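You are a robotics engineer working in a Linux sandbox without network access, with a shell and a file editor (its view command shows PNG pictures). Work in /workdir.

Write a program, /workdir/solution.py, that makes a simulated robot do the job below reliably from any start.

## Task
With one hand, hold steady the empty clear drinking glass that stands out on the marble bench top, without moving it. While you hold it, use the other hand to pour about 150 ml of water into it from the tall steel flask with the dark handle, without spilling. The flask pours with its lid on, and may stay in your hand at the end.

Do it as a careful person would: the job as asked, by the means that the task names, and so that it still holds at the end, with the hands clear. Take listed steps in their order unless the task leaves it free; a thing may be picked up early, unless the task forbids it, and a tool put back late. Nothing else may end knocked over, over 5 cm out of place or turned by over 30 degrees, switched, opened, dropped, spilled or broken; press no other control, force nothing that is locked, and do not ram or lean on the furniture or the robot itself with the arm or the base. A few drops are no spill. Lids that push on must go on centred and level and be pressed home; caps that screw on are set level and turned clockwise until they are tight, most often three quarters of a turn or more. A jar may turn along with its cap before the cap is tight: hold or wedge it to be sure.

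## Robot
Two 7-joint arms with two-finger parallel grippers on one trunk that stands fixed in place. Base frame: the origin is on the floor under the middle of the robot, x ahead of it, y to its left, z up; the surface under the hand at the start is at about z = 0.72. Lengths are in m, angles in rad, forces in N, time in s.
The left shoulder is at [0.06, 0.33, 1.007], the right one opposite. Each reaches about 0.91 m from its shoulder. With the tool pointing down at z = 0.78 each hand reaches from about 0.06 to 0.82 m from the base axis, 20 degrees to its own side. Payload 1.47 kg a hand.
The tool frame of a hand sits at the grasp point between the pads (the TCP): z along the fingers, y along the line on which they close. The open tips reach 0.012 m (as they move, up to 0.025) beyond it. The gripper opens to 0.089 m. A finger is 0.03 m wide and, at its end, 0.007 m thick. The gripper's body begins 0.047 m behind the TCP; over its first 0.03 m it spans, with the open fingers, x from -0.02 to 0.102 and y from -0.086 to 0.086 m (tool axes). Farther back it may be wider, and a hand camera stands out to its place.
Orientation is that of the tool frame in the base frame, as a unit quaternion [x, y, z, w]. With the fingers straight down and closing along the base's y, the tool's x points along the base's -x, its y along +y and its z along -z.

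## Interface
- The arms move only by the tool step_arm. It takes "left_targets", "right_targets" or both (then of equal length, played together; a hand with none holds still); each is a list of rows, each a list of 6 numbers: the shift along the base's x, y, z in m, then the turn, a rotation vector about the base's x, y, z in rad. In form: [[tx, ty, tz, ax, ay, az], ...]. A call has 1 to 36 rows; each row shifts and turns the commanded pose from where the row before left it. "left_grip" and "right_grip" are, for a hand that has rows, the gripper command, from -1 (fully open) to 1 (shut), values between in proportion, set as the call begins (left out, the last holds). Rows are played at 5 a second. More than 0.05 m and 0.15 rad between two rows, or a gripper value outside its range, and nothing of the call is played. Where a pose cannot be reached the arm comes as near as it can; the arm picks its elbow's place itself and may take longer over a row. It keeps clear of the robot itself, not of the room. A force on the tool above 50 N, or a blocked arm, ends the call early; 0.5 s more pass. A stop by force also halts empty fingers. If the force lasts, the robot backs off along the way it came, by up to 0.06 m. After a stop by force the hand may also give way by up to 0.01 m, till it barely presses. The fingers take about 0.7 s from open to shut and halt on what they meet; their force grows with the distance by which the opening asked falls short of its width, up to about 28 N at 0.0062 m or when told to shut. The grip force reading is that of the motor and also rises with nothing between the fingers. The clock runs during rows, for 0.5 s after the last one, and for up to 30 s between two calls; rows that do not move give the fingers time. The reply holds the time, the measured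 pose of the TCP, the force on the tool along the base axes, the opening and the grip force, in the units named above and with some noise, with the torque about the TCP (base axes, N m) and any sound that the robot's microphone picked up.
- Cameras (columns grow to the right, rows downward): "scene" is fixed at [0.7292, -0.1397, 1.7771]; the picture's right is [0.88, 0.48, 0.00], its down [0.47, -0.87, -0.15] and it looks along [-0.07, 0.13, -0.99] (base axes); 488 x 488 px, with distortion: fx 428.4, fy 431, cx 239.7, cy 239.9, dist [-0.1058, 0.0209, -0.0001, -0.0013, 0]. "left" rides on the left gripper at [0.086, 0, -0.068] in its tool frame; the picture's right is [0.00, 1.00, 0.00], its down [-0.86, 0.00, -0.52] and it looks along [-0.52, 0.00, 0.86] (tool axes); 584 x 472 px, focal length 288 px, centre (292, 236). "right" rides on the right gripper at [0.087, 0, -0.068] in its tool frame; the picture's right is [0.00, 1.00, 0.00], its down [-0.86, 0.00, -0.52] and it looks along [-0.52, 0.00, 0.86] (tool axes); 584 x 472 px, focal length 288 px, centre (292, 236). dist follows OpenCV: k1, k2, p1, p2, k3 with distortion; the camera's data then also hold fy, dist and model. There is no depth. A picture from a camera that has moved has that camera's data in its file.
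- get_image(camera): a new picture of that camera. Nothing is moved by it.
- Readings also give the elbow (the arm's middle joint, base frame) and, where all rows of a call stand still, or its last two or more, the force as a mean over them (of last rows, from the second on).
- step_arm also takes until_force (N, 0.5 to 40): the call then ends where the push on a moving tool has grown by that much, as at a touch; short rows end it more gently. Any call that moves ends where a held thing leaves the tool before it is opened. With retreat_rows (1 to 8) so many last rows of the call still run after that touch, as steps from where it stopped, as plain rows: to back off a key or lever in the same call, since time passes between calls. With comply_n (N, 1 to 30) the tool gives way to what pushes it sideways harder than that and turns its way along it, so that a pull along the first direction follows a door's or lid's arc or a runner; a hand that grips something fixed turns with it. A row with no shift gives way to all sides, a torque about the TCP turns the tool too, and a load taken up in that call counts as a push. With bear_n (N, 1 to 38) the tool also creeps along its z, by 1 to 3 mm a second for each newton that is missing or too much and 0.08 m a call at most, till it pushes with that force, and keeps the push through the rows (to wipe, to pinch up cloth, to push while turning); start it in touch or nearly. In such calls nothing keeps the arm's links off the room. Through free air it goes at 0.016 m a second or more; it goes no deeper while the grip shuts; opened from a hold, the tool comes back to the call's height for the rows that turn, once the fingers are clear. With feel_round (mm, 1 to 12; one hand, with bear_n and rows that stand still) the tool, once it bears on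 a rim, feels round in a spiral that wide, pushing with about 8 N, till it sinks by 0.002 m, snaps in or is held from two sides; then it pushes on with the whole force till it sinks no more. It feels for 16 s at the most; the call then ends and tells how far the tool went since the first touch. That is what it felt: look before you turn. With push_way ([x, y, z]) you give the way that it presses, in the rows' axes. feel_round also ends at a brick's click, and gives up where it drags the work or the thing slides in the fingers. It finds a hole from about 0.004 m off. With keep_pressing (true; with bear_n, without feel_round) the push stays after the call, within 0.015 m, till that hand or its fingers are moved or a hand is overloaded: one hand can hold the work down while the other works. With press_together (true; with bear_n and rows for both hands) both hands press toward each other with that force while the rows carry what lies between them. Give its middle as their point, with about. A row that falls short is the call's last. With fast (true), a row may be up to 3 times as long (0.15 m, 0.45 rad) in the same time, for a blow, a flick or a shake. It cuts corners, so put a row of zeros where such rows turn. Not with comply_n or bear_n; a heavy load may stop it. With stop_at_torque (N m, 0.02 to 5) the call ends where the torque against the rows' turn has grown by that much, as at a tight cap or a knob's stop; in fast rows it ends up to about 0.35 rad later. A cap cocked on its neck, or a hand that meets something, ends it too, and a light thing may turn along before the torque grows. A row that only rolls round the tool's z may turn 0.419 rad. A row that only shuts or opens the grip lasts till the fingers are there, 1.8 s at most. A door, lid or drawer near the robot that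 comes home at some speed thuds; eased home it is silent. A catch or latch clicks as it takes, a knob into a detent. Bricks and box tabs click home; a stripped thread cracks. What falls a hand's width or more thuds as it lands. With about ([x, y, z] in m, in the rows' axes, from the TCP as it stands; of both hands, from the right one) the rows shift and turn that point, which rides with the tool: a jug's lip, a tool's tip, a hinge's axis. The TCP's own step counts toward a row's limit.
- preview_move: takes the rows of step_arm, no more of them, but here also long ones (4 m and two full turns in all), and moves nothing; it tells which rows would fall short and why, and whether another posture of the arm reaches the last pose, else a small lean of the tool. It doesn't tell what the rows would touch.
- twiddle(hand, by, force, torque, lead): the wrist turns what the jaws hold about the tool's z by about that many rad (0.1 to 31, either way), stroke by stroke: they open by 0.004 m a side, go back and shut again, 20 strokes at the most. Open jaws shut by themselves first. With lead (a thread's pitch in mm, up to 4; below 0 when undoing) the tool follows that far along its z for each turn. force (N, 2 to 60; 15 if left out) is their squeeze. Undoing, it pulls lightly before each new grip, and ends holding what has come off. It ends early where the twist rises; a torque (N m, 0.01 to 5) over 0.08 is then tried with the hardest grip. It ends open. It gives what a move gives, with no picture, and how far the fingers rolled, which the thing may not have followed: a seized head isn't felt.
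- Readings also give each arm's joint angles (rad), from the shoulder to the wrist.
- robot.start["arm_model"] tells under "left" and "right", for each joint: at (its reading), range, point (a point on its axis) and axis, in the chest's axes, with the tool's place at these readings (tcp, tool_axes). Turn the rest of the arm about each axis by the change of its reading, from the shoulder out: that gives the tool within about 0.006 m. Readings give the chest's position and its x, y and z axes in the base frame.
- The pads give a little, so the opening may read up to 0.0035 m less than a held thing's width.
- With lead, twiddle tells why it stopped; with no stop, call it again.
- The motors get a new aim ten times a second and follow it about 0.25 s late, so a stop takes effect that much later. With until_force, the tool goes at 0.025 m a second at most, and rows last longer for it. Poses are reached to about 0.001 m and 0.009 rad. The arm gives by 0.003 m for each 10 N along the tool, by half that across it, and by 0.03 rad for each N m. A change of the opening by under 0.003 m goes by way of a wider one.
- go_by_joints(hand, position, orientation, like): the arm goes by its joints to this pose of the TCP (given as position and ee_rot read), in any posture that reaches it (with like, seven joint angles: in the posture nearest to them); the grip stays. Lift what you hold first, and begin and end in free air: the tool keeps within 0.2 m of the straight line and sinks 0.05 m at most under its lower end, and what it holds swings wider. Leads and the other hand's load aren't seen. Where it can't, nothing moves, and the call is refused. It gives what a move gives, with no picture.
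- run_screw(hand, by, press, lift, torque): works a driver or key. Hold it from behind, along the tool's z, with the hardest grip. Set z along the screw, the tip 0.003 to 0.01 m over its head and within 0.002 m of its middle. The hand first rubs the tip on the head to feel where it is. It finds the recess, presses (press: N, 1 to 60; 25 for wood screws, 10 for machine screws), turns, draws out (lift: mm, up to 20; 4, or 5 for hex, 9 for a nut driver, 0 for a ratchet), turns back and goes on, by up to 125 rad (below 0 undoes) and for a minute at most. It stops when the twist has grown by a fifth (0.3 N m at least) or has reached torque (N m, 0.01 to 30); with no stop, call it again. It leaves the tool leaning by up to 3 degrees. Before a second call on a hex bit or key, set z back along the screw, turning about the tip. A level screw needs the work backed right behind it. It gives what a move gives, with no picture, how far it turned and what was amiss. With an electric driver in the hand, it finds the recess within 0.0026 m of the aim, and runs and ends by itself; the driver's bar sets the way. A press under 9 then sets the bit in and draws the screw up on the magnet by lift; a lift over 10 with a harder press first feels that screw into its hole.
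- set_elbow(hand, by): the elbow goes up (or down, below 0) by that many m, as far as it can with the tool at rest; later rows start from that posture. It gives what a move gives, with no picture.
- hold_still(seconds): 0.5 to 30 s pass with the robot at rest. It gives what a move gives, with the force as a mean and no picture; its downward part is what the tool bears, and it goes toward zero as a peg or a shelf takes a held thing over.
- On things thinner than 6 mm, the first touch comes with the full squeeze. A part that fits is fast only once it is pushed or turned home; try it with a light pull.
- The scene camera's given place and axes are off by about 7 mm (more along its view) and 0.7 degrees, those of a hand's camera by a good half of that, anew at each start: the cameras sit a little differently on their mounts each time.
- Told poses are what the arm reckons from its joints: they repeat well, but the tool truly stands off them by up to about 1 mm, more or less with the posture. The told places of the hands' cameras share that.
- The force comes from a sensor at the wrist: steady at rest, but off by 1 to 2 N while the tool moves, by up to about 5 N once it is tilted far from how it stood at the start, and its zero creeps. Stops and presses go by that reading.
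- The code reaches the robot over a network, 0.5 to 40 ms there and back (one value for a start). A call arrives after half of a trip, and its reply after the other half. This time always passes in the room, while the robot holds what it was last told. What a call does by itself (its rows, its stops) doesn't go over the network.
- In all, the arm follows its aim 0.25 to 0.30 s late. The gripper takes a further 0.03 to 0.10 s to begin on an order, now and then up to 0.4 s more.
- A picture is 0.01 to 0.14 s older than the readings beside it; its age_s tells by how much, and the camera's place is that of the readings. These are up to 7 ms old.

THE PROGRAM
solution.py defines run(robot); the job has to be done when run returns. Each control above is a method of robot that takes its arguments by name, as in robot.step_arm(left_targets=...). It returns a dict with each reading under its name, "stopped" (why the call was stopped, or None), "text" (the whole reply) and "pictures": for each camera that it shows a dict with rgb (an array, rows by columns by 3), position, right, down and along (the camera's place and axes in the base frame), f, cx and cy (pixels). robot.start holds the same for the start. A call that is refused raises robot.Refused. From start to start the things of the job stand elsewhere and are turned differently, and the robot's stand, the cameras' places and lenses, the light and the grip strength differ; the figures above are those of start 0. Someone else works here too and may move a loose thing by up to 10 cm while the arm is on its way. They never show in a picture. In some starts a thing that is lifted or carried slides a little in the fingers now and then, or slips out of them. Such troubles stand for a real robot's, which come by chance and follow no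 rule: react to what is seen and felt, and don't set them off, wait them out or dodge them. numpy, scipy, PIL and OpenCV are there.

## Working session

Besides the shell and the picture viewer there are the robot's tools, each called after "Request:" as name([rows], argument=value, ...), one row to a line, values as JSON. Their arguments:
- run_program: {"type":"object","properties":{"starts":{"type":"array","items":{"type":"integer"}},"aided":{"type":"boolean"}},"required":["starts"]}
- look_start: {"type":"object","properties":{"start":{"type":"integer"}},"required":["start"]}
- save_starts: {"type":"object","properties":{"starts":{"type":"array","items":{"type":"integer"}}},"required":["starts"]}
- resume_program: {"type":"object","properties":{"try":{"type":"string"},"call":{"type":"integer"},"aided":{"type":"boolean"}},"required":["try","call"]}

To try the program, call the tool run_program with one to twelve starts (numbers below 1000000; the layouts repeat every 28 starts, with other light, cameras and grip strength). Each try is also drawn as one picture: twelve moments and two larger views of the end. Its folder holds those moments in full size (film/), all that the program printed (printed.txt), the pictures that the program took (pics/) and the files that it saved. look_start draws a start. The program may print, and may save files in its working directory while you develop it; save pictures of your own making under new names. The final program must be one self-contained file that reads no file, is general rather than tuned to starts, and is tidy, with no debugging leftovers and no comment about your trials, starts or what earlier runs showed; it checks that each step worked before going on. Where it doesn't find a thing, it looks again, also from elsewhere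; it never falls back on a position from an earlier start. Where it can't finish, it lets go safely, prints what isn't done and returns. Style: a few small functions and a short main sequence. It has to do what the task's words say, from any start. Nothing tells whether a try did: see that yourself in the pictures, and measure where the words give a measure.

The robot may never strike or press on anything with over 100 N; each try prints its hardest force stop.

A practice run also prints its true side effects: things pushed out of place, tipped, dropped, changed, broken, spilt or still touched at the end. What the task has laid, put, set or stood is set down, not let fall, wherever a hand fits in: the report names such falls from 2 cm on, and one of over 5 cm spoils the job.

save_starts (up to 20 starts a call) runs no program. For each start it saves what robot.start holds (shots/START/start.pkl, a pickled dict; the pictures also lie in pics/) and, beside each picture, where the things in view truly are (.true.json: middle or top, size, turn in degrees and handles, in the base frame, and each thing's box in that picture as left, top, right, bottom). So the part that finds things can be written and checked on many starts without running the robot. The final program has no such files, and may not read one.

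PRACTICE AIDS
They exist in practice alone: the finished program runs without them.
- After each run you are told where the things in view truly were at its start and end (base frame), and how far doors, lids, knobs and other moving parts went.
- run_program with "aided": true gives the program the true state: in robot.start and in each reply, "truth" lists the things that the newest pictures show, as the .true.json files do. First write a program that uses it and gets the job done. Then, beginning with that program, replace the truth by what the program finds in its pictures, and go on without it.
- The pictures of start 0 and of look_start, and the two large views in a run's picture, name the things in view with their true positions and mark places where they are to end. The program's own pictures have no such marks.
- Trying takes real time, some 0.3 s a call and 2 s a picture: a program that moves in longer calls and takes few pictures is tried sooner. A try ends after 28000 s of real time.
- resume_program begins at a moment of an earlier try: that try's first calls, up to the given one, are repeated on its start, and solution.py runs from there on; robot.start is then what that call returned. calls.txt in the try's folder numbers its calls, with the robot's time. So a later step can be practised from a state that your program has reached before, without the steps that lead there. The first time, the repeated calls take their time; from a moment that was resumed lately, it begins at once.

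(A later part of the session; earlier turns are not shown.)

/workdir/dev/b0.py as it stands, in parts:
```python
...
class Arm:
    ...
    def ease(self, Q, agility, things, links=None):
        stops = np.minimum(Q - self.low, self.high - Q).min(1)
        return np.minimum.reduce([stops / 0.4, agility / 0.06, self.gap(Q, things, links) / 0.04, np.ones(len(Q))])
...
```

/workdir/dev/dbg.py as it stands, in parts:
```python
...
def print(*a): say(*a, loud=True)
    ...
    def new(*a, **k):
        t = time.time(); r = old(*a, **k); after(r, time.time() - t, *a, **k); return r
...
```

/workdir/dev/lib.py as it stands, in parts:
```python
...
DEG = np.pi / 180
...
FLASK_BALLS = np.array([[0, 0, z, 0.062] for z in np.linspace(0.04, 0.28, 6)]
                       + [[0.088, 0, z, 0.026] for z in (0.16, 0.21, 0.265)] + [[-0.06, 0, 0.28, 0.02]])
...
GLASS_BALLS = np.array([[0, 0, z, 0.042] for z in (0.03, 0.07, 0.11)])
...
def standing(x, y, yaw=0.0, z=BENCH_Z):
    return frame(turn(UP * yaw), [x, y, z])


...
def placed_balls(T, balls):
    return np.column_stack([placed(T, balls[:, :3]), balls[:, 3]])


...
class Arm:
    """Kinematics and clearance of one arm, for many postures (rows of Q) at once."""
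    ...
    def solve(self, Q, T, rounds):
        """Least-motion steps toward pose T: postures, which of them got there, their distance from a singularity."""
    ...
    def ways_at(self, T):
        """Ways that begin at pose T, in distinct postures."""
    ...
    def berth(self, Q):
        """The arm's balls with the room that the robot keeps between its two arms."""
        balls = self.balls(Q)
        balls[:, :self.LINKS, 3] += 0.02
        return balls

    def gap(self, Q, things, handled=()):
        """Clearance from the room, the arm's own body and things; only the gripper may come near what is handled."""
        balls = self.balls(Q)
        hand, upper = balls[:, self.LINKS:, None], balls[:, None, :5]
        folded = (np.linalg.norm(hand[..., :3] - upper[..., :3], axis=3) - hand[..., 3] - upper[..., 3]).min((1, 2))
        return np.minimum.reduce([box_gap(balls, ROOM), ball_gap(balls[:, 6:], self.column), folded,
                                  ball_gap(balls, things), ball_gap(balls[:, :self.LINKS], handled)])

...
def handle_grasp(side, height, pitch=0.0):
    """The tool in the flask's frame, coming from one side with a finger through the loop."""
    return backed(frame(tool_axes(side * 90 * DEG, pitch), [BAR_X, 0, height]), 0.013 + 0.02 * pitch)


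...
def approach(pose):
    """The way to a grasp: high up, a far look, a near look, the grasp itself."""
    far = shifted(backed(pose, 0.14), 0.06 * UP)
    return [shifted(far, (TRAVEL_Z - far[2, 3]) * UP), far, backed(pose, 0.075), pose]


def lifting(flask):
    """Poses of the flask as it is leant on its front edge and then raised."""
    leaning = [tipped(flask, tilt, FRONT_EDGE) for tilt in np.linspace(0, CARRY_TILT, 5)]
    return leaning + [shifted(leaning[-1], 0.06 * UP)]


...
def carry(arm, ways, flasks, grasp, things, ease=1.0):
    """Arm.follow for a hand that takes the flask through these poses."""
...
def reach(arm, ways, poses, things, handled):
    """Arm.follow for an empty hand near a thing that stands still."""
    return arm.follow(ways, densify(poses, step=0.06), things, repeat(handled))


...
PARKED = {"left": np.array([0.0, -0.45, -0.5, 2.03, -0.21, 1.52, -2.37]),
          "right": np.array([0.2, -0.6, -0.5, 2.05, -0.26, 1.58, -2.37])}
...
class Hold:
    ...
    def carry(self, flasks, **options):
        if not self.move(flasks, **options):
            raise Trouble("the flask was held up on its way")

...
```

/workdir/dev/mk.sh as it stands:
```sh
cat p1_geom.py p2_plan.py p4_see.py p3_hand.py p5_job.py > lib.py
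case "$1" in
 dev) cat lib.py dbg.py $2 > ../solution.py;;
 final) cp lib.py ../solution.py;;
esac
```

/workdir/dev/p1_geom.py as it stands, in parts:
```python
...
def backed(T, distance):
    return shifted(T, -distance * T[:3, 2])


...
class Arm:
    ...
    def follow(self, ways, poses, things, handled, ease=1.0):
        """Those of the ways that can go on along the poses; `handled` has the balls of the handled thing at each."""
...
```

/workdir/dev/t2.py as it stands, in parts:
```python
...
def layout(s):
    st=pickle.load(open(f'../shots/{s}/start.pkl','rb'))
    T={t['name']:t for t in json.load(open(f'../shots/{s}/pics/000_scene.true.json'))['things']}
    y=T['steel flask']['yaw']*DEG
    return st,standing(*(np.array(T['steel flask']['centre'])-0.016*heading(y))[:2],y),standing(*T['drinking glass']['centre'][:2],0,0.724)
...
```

View /workdir/runs/028_start96/film.png

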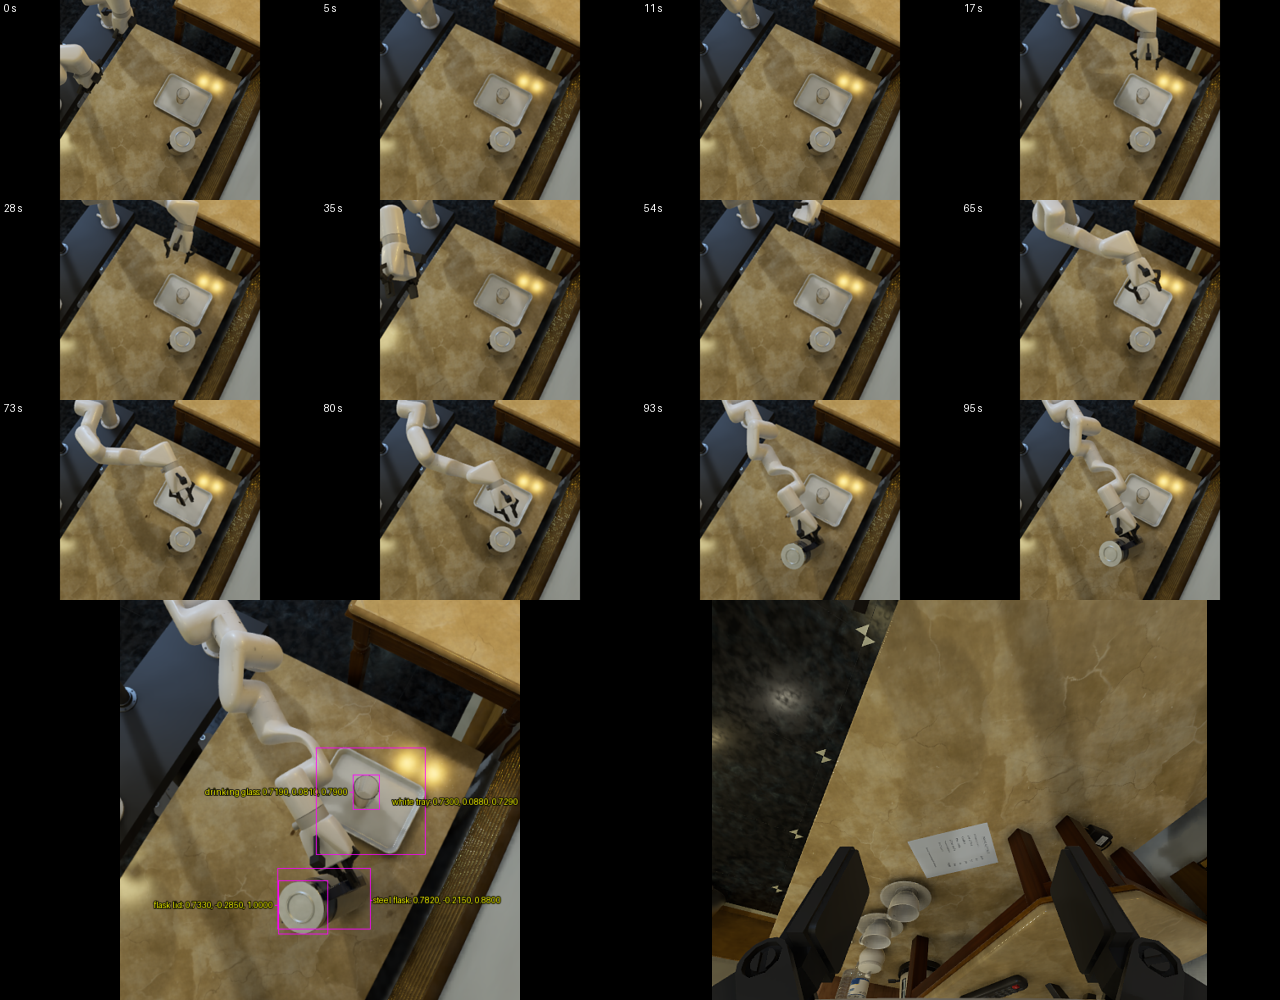

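```bash
cd /workdir/runs; for r in 021_start68; do echo $r; head -34 $r/verbose.txt | cut -c1-200; done; cd ../dev; cat t4.py; ls ../runs | grep -E "start(12|40|68|96)$"
```

```text
021_start68
[0] corr [array([-2.458, -0.181,  3.801]), array([-2.014, -4.068,  5.889])]
[4] travel left True off 0.00
[6] travel right True off 0.01
[6] spot flask True (0.820,-0.163,0.720,y54,t0.0)
[6] spot glass True (0.715,0.086,0.724,y-0,t0.0)
[6] plan Shift left 0.35 (0.500,-0.200,0.720,y-15,t0.0) sweep -69 17s
[25] travel left True off 0.05
[25] confirm flask 0 True (0.823,-0.165,0.720,y54,t0.0) m1.29
[25]   on None
[25]   holds up False None was Shift left 0.35 (0.500,-0.200,0.720,y-15,t0.0) sweep -69
[25] plan Shift left 0.35 (0.500,-0.200,0.720,y-15,t0.0) sweep -69 18s
[40] elbow left off 0.22 -> 0.04 goal [ 1.35  1.12 -1.6   1.55  2.31  0.87 -1.29] was [ 1.32  0.9  -1.38  1.52  2.18  0.71 -1.43] elbows [[0.168, 0.115, 1.182], [0.168, 0.089, 1.145], [0.168, 0.085, 1
[40] travel left True off 0.04
[40] confirm flask 0 True (0.823,-0.165,0.720,y55,t0.0) m1.28
[40]   on Shift left 0.20 (0.500,-0.200,0.720,y-15,t0.0) sweep -70
[40]   holds up True Shift left 0.20 (0.500,-0.200,0.720,y-15,t0.0) sweep -70 was Shift left 0.35 (0.500,-0.200,0.720,y-15,t0.0) sweep -69
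[45] open_to left 0.034 0.0335 0.1 [ 0.2 -0.3  0.5]
[49]    move left True miss [0. 1. 0.] [-0.2 -0.  -0.2] q [ 1.37  1.19 -1.48  1.64  2.51  0.85 -1.49] stop 4:0.54 agil 0.115
[49] confirm flask 1 True (0.823,-0.165,0.720,y55,t0.0) m1.49
[56]    move left True miss [-0.  0. -1.] [-0.2  0.1 -0. ] q [ 1.17  1.36 -1.35  1.32  2.65  0.71 -1.49] stop 4:0.40 agil 0.097
[56] confirm flask 2 True (0.824,-0.165,0.720,y55,t0.0) m1.34
[61]    move left True miss [-1. -1.  0.] [-0.1  0.1 -0.2] q [ 0.73  1.57 -1.38  0.49  2.48  0.39 -1.13] stop 1:0.49 agil 0.015
[61] confirm flask 3 True (0.824,-0.165,0.720,y54,t0.0) m0.95
[63] open_to left 0 0.01 28.3 [-0.9 -1.2  0.6]
[70]    move left True miss [0. 1. 0.] [0.3 0.3 0.1] q [ 1.    1.49 -1.52  0.63  1.94  0.3  -0.98] stop 1:0.57 agil 0.032
[70] slide -0.2 m0.98 w 0.01
[75]    move left True miss [0. 1. 2.] [-0.4 -0.4  0.1] q [ 1.64  0.95 -1.49  1.87  2.26  1.78 -2.39] stop 6:0.67 agil 0.125
[77] grams 1231
[81] !! step_arm stopped in row 18 (left hand): the force on the tool changed by as much as was asked; the  []
[81]    move left False miss [ 0.  1. 39.] [ 0.  -0.1  0.2] q [ 1.6   1.01 -1.39  1.91  2.32  1.79 -2.48] stop 6:0.57 agil 0.131
[82]    move left True miss [0. 0. 2.] [-0.1  0.1 -0. ] q [ 1.6   1.01 -1.38  1.91  2.32  1.79 -2.48] stop 6:0.58 agil 0.131
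[83] grams 177
[83] lowered (0.495,-0.198,0.741,y-16,t28.1) grams 177
[83] slide -0.4 m1.13 w 0.01
from t2 import *
def trial(st,F,G,tray,name):
    arms={h:Arm(st,h) for h in('left','right')}
    gb=placed_balls(G,GLASS_BALLS)
    pb={h:arms[h].berth(PARKED[h][None])[0] for h in arms}
    things={'left':np.vstack([gb,pb['right']]),'right':np.vstack([gb,pb['left']])}
    for h in arms: arms[h].posture=PARKED[h]
    t=time.time(); S=plan_stations(arms['left'],G)
    print(name,fs(F),G[:2,3],end=' ')
    def rt(h,b,th):
        t0=time.time(); r=arms[h].route(b,th+(0,0,0,0.05))
        if r is None: return 'NOROUTE'
        n=0;L=len(r);z=arms[h].forward(r)[0][:,2].min()
        while len(r)>1: r=r[arms[h].plain_stretch(r):]; n+=1
        return f'{L}/{n}/z{z:.2f}'
    for k in range(3):
        fb=placed_balls(F,FLASK_BALLS)
        f=plan_fetch(arms['right'],F,G,S,things['right'])
        print('fetch',f and f'{f.ease:.2f} {f.station.way/DEG:.0f}',end=' ')
        p=None if f and f.ease>=0.3 else plan_shift(arms,F,G,S,things,tray)
        if p and (not f or p.ease>f.ease+0.1):
            print(f'| turn {p.ease:.2f} {p.hand} {p.sweep/DEG:.0f} {fs(p.target)}',rt(p.hand,p.posture,np.vstack([gb,fb])),end=' '); F=p.target
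        elif f: print(rt('right',f.posture,np.vstack([gb,fb])),rt('left',f.station.posture,gb),end=' '); break
        else: print('FAIL',end=' '); break
    print(f'{time.time()-t:.1f}s',flush=True)
if __name__=='__main__':
  for s in range(int(sys.argv[1]),28,2):
    st,F,G=layout(s); trial(st,F,G,G[:2,3]+(0.011,0.007),s)
011_start12
021_start68
026_start12
028_start96
```

```bash
cd /workdir/dev; export OMP_NUM_THREADS=1 OPENBLAS_NUM_THREADS=1; sh mk.sh; python3 t4.py 0 > o0.txt & python3 t4.py 1 > o1.txt; wait; cat o0.txt o1.txt | sort -n | cut -c1-220
```

```text
0 (0.75,-0.15,-107) [0.85 0.08] fetch 0.73 90 56/2/z1.12 60/3/z1.10 0.9s
1 (0.62,-0.19,31) [0.74 0.04] fetch None | turn 0.78 left -46 (0.50,-0.20,-15) 42/1/z1.10 fetch 0.66 120 27/1/z1.13 34/2/z1.10 2.5s
2 (0.77,-0.17,-148) [0.79 0.13] fetch 0.70 105 79/3/z1.03 29/2/z1.10 0.8s
3 (0.68,-0.25,-64) [0.69 0.01] fetch 0.80 105 53/3/z1.05 57/3/z1.00 1.1s
4 (0.68,-0.29,-177) [0.51 0.08] fetch 0.14 90 | turn 0.74 right -3 (0.66,-0.36,-180) 83/3/z1.09 fetch 0.73 90 90/1/z1.13 50/2/z1.10 2.3s
5 (0.55,-0.13,-6) [0.55 0.08] fetch 0.18 120 | turn 0.69 right -9 (0.58,-0.12,-15) 35/1/z1.13 fetch 0.69 120 33/1/z1.13 49/2/z1.10 2.5s
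6 (0.63,-0.18,114) [0.64 0.08] fetch None | turn 0.64 right 51 (0.50,-0.28,165) 58/2/z1.13 fetch 0.64 75 82/2/z1.12 31/2/z1.10 3.6s
7 (0.67,-0.23,-72) [0.74 0.07] fetch 0.90 120 57/4/z1.05 32/2/z1.10 1.0s
8 (0.68,-0.31,128) [ 0.74 -0.07] fetch None | turn 0.69 right 37 (0.58,-0.36,165) 33/1/z1.12 fetch 0.69 75 85/2/z1.13 51/3/z1.10 2.9s
9 (0.78,-0.27,55) [0.61 0.03] fetch None | turn 0.68 right -70 (0.42,-0.36,-15) 83/3/z1.10 fetch 0.68 120 22/1/z1.13 81/4/z1.01 4.2s
10 (0.56,-0.33,44) [0.54 0.08] fetch None | turn 0.70 left -59 (0.50,-0.20,-15) 60/3/z1.08 fetch 0.86 120 26/1/z1.13 49/2/z1.10 3.0s
11 (0.62,-0.16,156) [0.72 0.08] fetch None | turn 0.65 right 9 (0.58,-0.36,165) 29/2/z1.11 fetch 0.71 90 77/3/z1.08 30/2/z1.10 4.8s
12 (0.82,-0.17,55) [0.72 0.08] fetch None | turn 0.20 left -70 (0.50,-0.20,-15) 56/3/z1.10 fetch 0.81 120 56/4/z1.03 30/2/z1.10 9.0s
13 (0.62,-0.27,-133) [ 0.74 -0.04] fetch 0.82 90 64/3/z1.13 33/2/z1.10 0.6s
14 (0.61,-0.24,55) [0.61 0.03] fetch None | turn 0.73 left -70 (0.42,-0.28,-15) 58/3/z1.08 fetch 0.75 120 21/1/z1.13 60/3/z1.00 4.0s
15 (0.60,-0.15,-53) [0.78 0.08] fetch 0.80 105 58/4/z1.06 49/3/z1.10 1.0s
16 (0.69,-0.24,41) [0.69 0.04] fetch None | turn 0.75 left -56 (0.50,-0.20,-15) 48/2/z1.10 fetch 0.75 105 67/4/z1.05 36/2/z1.10 3.6s
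17 (0.72,-0.22,-71) [0.8  0.08] fetch 0.68 105 59/2/z1.13 35/2/z1.10 0.9s
18 (0.62,-0.29,-176) [0.57 0.08] fetch 0.71 90 90/2/z1.13 33/2/z1.10 1.0s
19 (0.61,-0.25,-87) [0.77 0.03] fetch 0.19 90 | turn 0.59 right -3 (0.66,-0.36,-90) 69/2/z1.12 fetch 0.70 90 62/2/z1.13 51/3/z1.10 2.9s
20 (0.82,-0.13,116) [0.62 0.13] fetch None | turn 0.72 right 49 (0.58,-0.36,165) 49/2/z1.13 fetch 0.75 90 83/3/z1.06 40/2/z1.10 4.3s
21 (0.66,-0.33,-74) [ 0.74 -0.12] fetch 0.45 75 61/2/z1.13 103/3/z1.08 1.0s
22 (0.67,-0.29,154) [0.69 0.06] fetch None | turn 0.59 right 11 (0.58,-0.36,165) 30/2/z1.10 fetch 0.59 75 83/2/z1.13 51/3/z1.10 3.1s
23 (0.76,-0.13,171) [0.6  0.08] fetch None | turn 0.72 right 9 (0.50,-0.20,-180) 37/1/z1.11 fetch 0.72 75 88/2/z1.11 80/1/z1.10 5.1s
24 (0.64,-0.32,-74) [0.67 0.03] fetch 0.75 120 39/1/z1.12 28/2/z1.10 0.7s
25 (0.64,-0.21,137) [0.69 0.06] fetch None | turn 0.60 right 43 (0.66,-0.28,-180) 32/1/z1.12 fetch 0.59 90 77/2/z1.13 29/2/z1.10 6.5s
26 (0.64,-0.26,-64) [0.78 0.08] fetch 0.81 105 56/4/z1.04 49/3/z1.10 1.0s
27 (0.73,-0.24,114) [0.78 0.03] fetch None | turn 0.78 right 51 (0.58,-0.36,165) 42/2/z1.12 fetch 0.78 75 83/2/z1.12 51/3/z1.10 2.6s
```

```bash
cd /workdir/dev; export OMP_NUM_THREADS=1 OPENBLAS_NUM_THREADS=1; cat t2.py | head -30; cat > u1.py <<'E'
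from t2 import *
import lib
st,F,G=layout(12)
arms={h:Arm(st,h) for h in('left','right')}
gb=placed_balls(G,GLASS_BALLS)
pb={h:arms[h].berth(PARKED[h][None])[0] for h in arms}
things={'left':np.vstack([gb,pb['right']]),'right':np.vstack([gb,pb['left']])}
for h in arms: arms[h].posture=PARKED[h]
F = standing(0.824, -0.168, 55*DEG)
def why(arm, Q, th, balls):
    stops = np.minimum(Q - arm.low, arm.high - Q)
    return stops
for hand in ('right', 'left'):
  arm = arms[hand]
  for z in (0.19, 0.225, 0.245):
    for pitch in (-10, 0, 15, 25, 35):
        grasp = handle_grasp(-1, z, pitch*DEG)
        poses = approach(F @ grasp); fb = placed_balls(F, FLASK_BALLS)
        w0 = arm.ways_at(poses[0]); out = f'{hand} z{z} p{pitch}: n{len(w0.ease)}'
        w = w0
        for k in range(1, 4):
            w = reach(arm, w, poses[k-1:k+1], things[hand], fb); out += f' {w.ease.max() if len(w.ease) else 0:.2f}'
        w = carry(arm, w, lifting(F), grasp, things[hand]); out += f' lift {w.ease.max() if len(w.ease) else 0:.2f}'
        ws = arm.ways_at(poses[-1]); 
        if len(ws.ease):
            Q, _, ag = arm.solve(ws.last, poses[-1], 0); stops = np.minimum(Q - arm.low, arm.high - Q); gap = arm.gap(Q, things[hand], fb)
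            e = np.minimum.reduce([stops.min(1)/0.4, ag/0.06, gap/0.03]); k = e.argmax()
            out += f' | at grasp best {e[k]:.2f} stop {stops[k].argmin()}:{stops[k].min():.2f} ag {ag[k]:.3f} gap {gap[k]:.3f}'
        print(out)
E
python3 u1.py
```

```text
from lib import *
import pickle,json,time,sys
np.set_printoptions(precision=2,suppress=True,linewidth=220)
def layout(s):
    st=pickle.load(open(f'../shots/{s}/start.pkl','rb'))
    T={t['name']:t for t in json.load(open(f'../shots/{s}/pics/000_scene.true.json'))['things']}
    y=T['steel flask']['yaw']*DEG
    return st,standing(*(np.array(T['steel flask']['centre'])-0.016*heading(y))[:2],y),standing(*T['drinking glass']['centre'][:2],0,0.724)
def fs(F): return f'({F[0,3]:.2f},{F[1,3]:.2f},{yaw_of(F)/DEG:.0f})'
if __name__=='__main__':
  for s in range(28):
    st,F,G=layout(s); arms={h:Arm(st,h) for h in('left','right')}
    gb=placed_balls(G,GLASS_BALLS)
    t=time.time(); S=plan_stations(arms,G); t1=time.time()
    f=best_of(plan_fetches(arms['right'],S,F,G,gb)); t2=time.time()
    print(s,fs(F),G[:2,3], 'fetch',f and f'{f.ease:.2f} {f.station.way/DEG:.0f}',f'{t2-t1:.1f}s',end=' ')
    if not f or f.ease<0.4:
        P=list(plan_pickups(arms,F,{'left':gb,'right':gb}))
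        print('pick',[(h[0],int(np.sign(g[1,2])),int(g[2,2]<-0.1),round(float(e[0]),1)) for h,g,Q,e in P],end=' ')
        t=time.time(); best=None;n=0
        for target in free_places(F,G[:2,3]+(0.011,0.007)):
            n+=1
            l=[(e,h,sw) for h,g,Q,ee in P for e,q,sw in plan_landings(arms[h],Q,ee,lifting(F)[-1],g,target,gb)]
            if not l: continue
            f=best_of(plan_fetches(arms['right'],S[:4],target,G,gb))
            if not f: continue
            e=min(max(l)[0],f.ease)
            if best is None or e>best[0]: best=(e,max(l),fs(target))
            if e>0.6: break
        print(n,best and f'{best[0]:.2f} {best[1][1]} {best[1][2]/DEG:.0f} {best[2]}',f'{time.time()-t:.1f}s',end='')
right z0.19 p-10: n42 0.09 0.00 0.00 lift 0.00
right z0.19 p0: n45 0.98 0.00 0.00 lift 0.00
right z0.19 p15: n67 0.60 0.60 0.00 lift 0.00
right z0.19 p25: n0 0.00 0.00 0.00 lift 0.00
right z0.19 p35: n0 0.00 0.00 0.00 lift 0.00
right z0.225 p-10: n57 1.00 0.00 0.00 lift 0.00
right z0.225 p0: n55 0.98 0.79 0.00 lift 0.00
right z0.225 p15: n79 0.62 0.61 0.00 lift 0.00
right z0.225 p25: n0 0.00 0.00 0.00 lift 0.00
right z0.225 p35: n0 0.00 0.00 0.00 lift 0.00
right z0.245 p-10: n60 1.00 0.35 0.00 lift 0.00
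right z0.245 p0: n54 0.98 0.90 0.00 lift 0.00
right z0.245 p15: n64 0.62 0.61 0.00 lift 0.00
right z0.245 p25: n0 0.00 0.00 0.00 lift 0.00
right z0.245 p35: n0 0.00 0.00 0.00 lift 0.00
left z0.19 p-10: n78 0.09 0.00 0.00 lift 0.00
left z0.19 p0: n90 1.00 0.00 0.00 lift 0.00
left z0.19 p15: n98 1.00 1.00 0.00 lift 0.00
left z0.19 p25: n56 1.00 1.00 0.32 lift 0.20 | at grasp best 0.28 stop 1:0.29 ag 0.017 gap 0.034
left z0.19 p35: n62 1.00 1.00 0.00 lift 0.00
left z0.225 p-10: n68 1.00 0.00 0.00 lift 0.00
left z0.225 p0: n90 1.00 0.79 0.00 lift 0.00
left z0.225 p15: n100 1.00 1.00 0.36 lift 0.20 | at grasp best 0.28 stop 3:0.58 ag 0.017 gap 0.020
left z0.225 p25: n61 1.00 1.00 0.41 lift 0.20 | at grasp best 0.37 stop 3:0.28 ag 0.022 gap 0.061
left z0.225 p35: n71 1.00 1.00 0.00 lift 0.00
left z0.245 p-10: n83 1.00 0.35 0.00 lift 0.00
left z0.245 p0: n95 1.00 1.00 0.00 lift 0.00
left z0.245 p15: n83 1.00 1.00 0.44 lift 0.20 | at grasp best 0.39 stop 0:0.24 ag 0.024 gap 0.036
left z0.245 p25: n54 1.00 1.00 0.41 lift 0.20 | at grasp best 0.37 stop 3:0.28 ag 0.022 gap 0.080
left z0.245 p35: n52 1.00 1.00 0.00 lift 0.00
```

```bash
cd /workdir/dev; export OMP_NUM_THREADS=1 OPENBLAS_NUM_THREADS=1; cat > u2.py <<'E'
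from t2 import *
st,F,G=layout(12)
arms={h:Arm(st,h) for h in('left','right')}
print(arms['left'].low, arms['left'].high)
gb=placed_balls(G,GLASS_BALLS)
pb={h:arms[h].berth(PARKED[h][None])[0] for h in arms}
things={'left':np.vstack([gb,pb['right']]),'right':np.vstack([gb,pb['left']])}
for h in arms: arms[h].posture=PARKED[h]
F = standing(0.824, -0.167, 55*DEG); fb = placed_balls(F, FLASK_BALLS)
hand = 'left'; arm = arms[hand]
for z in (0.2, 0.225, 0.235):
    for pitch in (10, 15, 20, 25, 30):
        out = f'z{z} p{pitch}:'
        for back in (0.008, 0.004, 0, -0.004, -0.008):
            grasp = backed(handle_grasp(-1, z, pitch*DEG), back)
            poses = approach(F @ grasp)
            w = reach(arm, arm.ways_at(poses[0]), poses, things[hand], fb)
            a = w.ease.max() if len(w.ease) else 0
            fl = lifting(F); w = arm.follow(w, [f @ grasp for f in fl], things[hand], [placed_balls(f, FLASK_BALLS) for f in fl])
            out += f'  {a:.2f}/{w.ease.max() if len(w.ease) else 0:.2f}'
            if back == 0 and len(w.ease): q = w.last[w.ease.argmax()]
        print(out, q)
E
python3 u2.py; grep -n "stretch" -r v018/p2_plan.py old/* | head
```

```text
[-3.05 -2.02 -3.05 -0.05 -3.05 -1.66 -3.05] [3.05 2.06 3.05 3.16 3.05 3.11 3.05]
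v018/p2_plan.py:83:    stretch = max(np.linalg.norm((placed(flask, MIDDLE) - arm.points[0])[:2]) for flask in flasks)
v018/p2_plan.py:84:    ease = min(ease, ball_gap(balls, things).min() / 0.02, max(0.2, (0.9 - stretch) / 0.05))
old/lib.py:297:    def plain_stretch(self, route):
old/lib.py:385:    stretch = max(np.linalg.norm((placed(flask, MIDDLE) - arm.points[0])[:2]) for flask in flasks)
old/lib.py:386:    ease = min(ease, ball_gap(balls, things).min() / 0.02, max(0.2, (0.9 - stretch) / 0.05))
old/lib.py:762:            leg = route[max(1, int(part * self.arm.plain_stretch(route)))]
old/p1_geom.py:297:    def plain_stretch(self, route):
old/p2_plan.py:79:    stretch = max(np.linalg.norm((placed(flask, MIDDLE) - arm.points[0])[:2]) for flask in flasks)
old/p2_plan.py:80:    ease = min(ease, ball_gap(balls, things).min() / 0.02, max(0.2, (0.9 - stretch) / 0.05))
old/p3_hand.py:72:            leg = route[max(1, int(part * self.arm.plain_stretch(route)))]Traceback (most recent call last):
  File "/workdir/dev/u2.py", line 22, in <module>
    print(out, q)
               ^
NameError: name 'q' is not defined
```

```bash
cd /workdir/runs; ls 021_start68/pics | head -30; python3 - <<'E'
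from PIL import Image
import glob
f = sorted(glob.glob('021_start68/pics/*_left.png')); g = sorted(glob.glob('028_start96/pics/*_left.png'))
print(f[:8], g)
ims = [Image.open(x) for x in (f[5], f[6], g[-2], g[-1])]
M = Image.new('RGB', (584*2, 472*2))
for k, i in enumerate(ims): M.paste(i, (584*(k%2), 472*(k//2)))
M.save('/workdir/dev/m.png')
E
```

```text
000_left.json
000_left.png
000_right.json
000_right.png
000_scene.json
000_scene.png
004_scene.json
004_scene.png
005_scene.json
005_scene.png
009_left.json
009_left.png
014_left.json
014_left.png
018_left.json
018_left.png
021_left.json
021_left.png
024_left.json
024_left.png
028_left.json
028_left.png
036_left.json
036_left.png
052_right.json
052_right.png
057_right.json
057_right.png
059_right.json
059_right.png
['021_start68/pics/000_left.png', '021_start68/pics/009_left.png', '021_start68/pics/014_left.png', '021_start68/pics/018_left.png', '021_start68/pics/021_left.png', '021_start68/pics/024_left.png', '021_start68/pics/028_left.png', '021_start68/pics/036_left.png'] ['028_start96/pics/000_left.png', '028_start96/pics/010_left.png', '028_start96/pics/027_left.png', '028_start96/pics/031_left.png', '028_start96/pics/035_left.png', '028_start96/pics/038_left.png', '028_start96/pics/040_left.png', '028_start96/pics/045_left.png']
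```

View /workdir/dev/m.png

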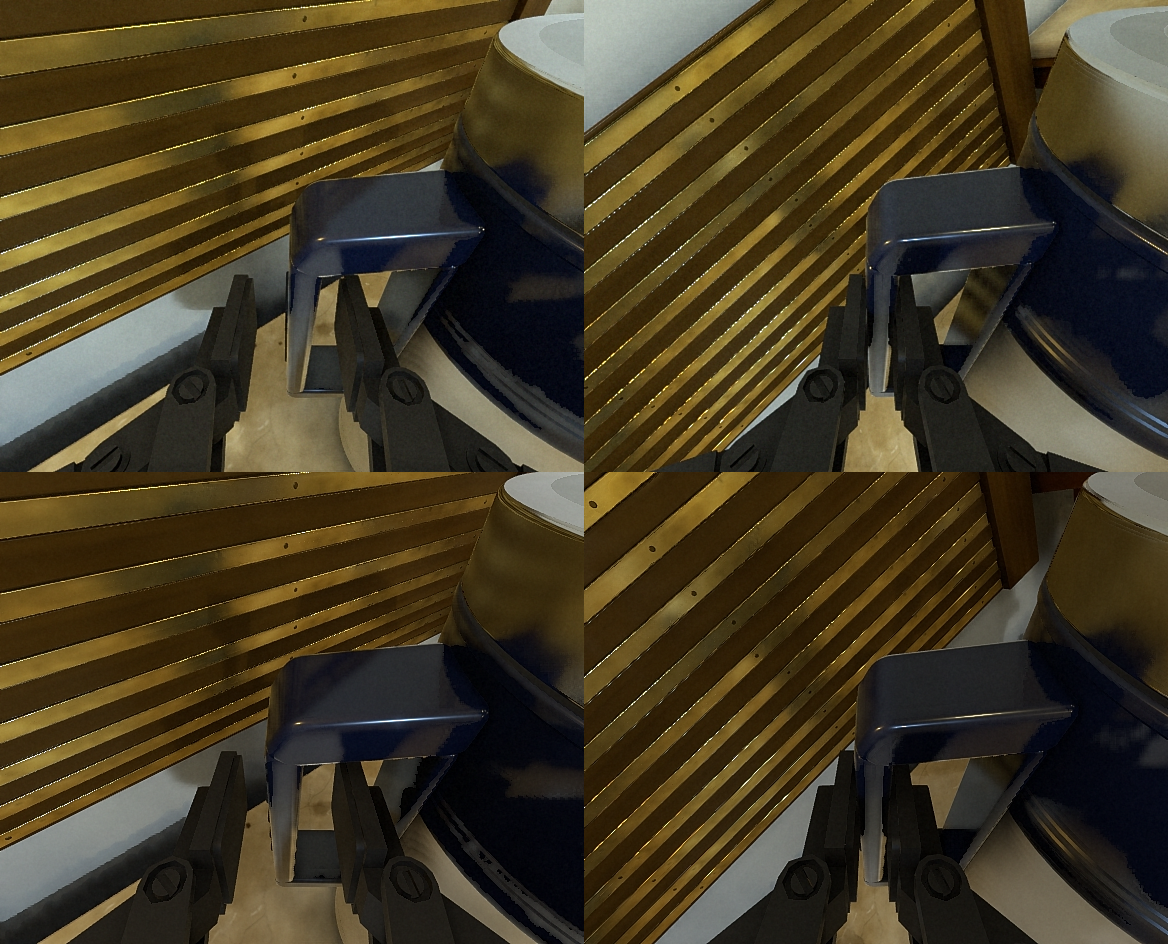

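```bash
cd /workdir/dev; export OMP_NUM_THREADS=1 OPENBLAS_NUM_THREADS=1; sed -i "s/out = f'z{z} p{pitch}:'/out = f'z{z} p{pitch}:'; q = None/" u2.py; python3 u2.py
```

```text
[-3.05 -2.02 -3.05 -0.05 -3.05 -1.66 -3.05] [3.05 2.06 3.05 3.16 3.05 3.11 3.05]
z0.2 p10:  0.40/0.28  0.22/0.08  0.00/0.00  0.00/0.00  0.00/0.00 None
z0.2 p15:  0.55/0.54  0.42/0.40  0.24/0.08  0.00/0.00  0.00/0.00 [ 0.78  1.21 -0.4   0.77  0.41 -0.12 -0.51]
z0.2 p20:  0.75/0.74  0.59/0.57  0.39/0.33  0.00/0.00  0.00/0.00 [ 0.8   1.16 -0.48  0.81  0.14 -0.01 -0.2 ]
z0.2 p25:  0.73/0.72  0.58/0.56  0.39/0.32  0.00/0.00  0.00/0.00 [ 0.78  1.14 -0.46  0.76 -0.03  0.13 -0.05]
z0.2 p30:  0.58/0.57  0.41/0.37  0.19/0.04  0.00/0.00  0.00/0.00 [ 0.76  1.16 -0.43  0.64 -0.07  0.31 -0.03]
z0.225 p10:  0.51/0.42  0.36/0.28  0.00/0.00  0.00/0.00  0.00/0.00 None
z0.225 p15:  0.72/0.69  0.59/0.57  0.39/0.33  0.00/0.00  0.00/0.00 [ 0.79  1.17 -0.44  0.78  0.25 -0.09 -0.33]
z0.225 p20:  0.81/0.80  0.66/0.65  0.49/0.45  0.26/0.12  0.00/0.00 [ 0.82  1.14 -0.51  0.78  0.15  0.04 -0.19]
z0.225 p25:  0.75/0.75  0.61/0.60  0.43/0.39  0.21/0.05  0.00/0.00 [ 0.74  1.11 -0.34  0.71 -0.26  0.2   0.08]
z0.225 p30:  0.58/0.56  0.41/0.36  0.20/0.05  0.00/0.00  0.00/0.00 [ 0.71  1.17 -0.28  0.53 -0.27  0.41  0.04]
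z0.235 p10:  0.50/0.47  0.42/0.42  0.18/0.07  0.00/0.00  0.00/0.00 [ 0.77  1.23 -0.31  0.67  0.56 -0.15 -0.74]
z0.235 p15:  0.77/0.77  0.63/0.61  0.44/0.39  0.18/0.00  0.00/0.00 [ 0.81  1.17 -0.47  0.77  0.3  -0.06 -0.35]
z0.235 p20:  0.82/0.82  0.68/0.67  0.51/0.48  0.29/0.17  0.00/0.00 [ 0.79  1.12 -0.45  0.77 -0.04  0.06 -0.05]
z0.235 p25:  0.75/0.75  0.62/0.60  0.44/0.40  0.22/0.06  0.00/0.00 [ 0.78  1.12 -0.43  0.69 -0.09  0.22 -0.02]
z0.235 p30:  0.56/0.53  0.39/0.34  0.18/0.03  0.00/0.00  0.00/0.00 [ 0.73  1.19 -0.33  0.48 -0.19  0.44  0.01]
```

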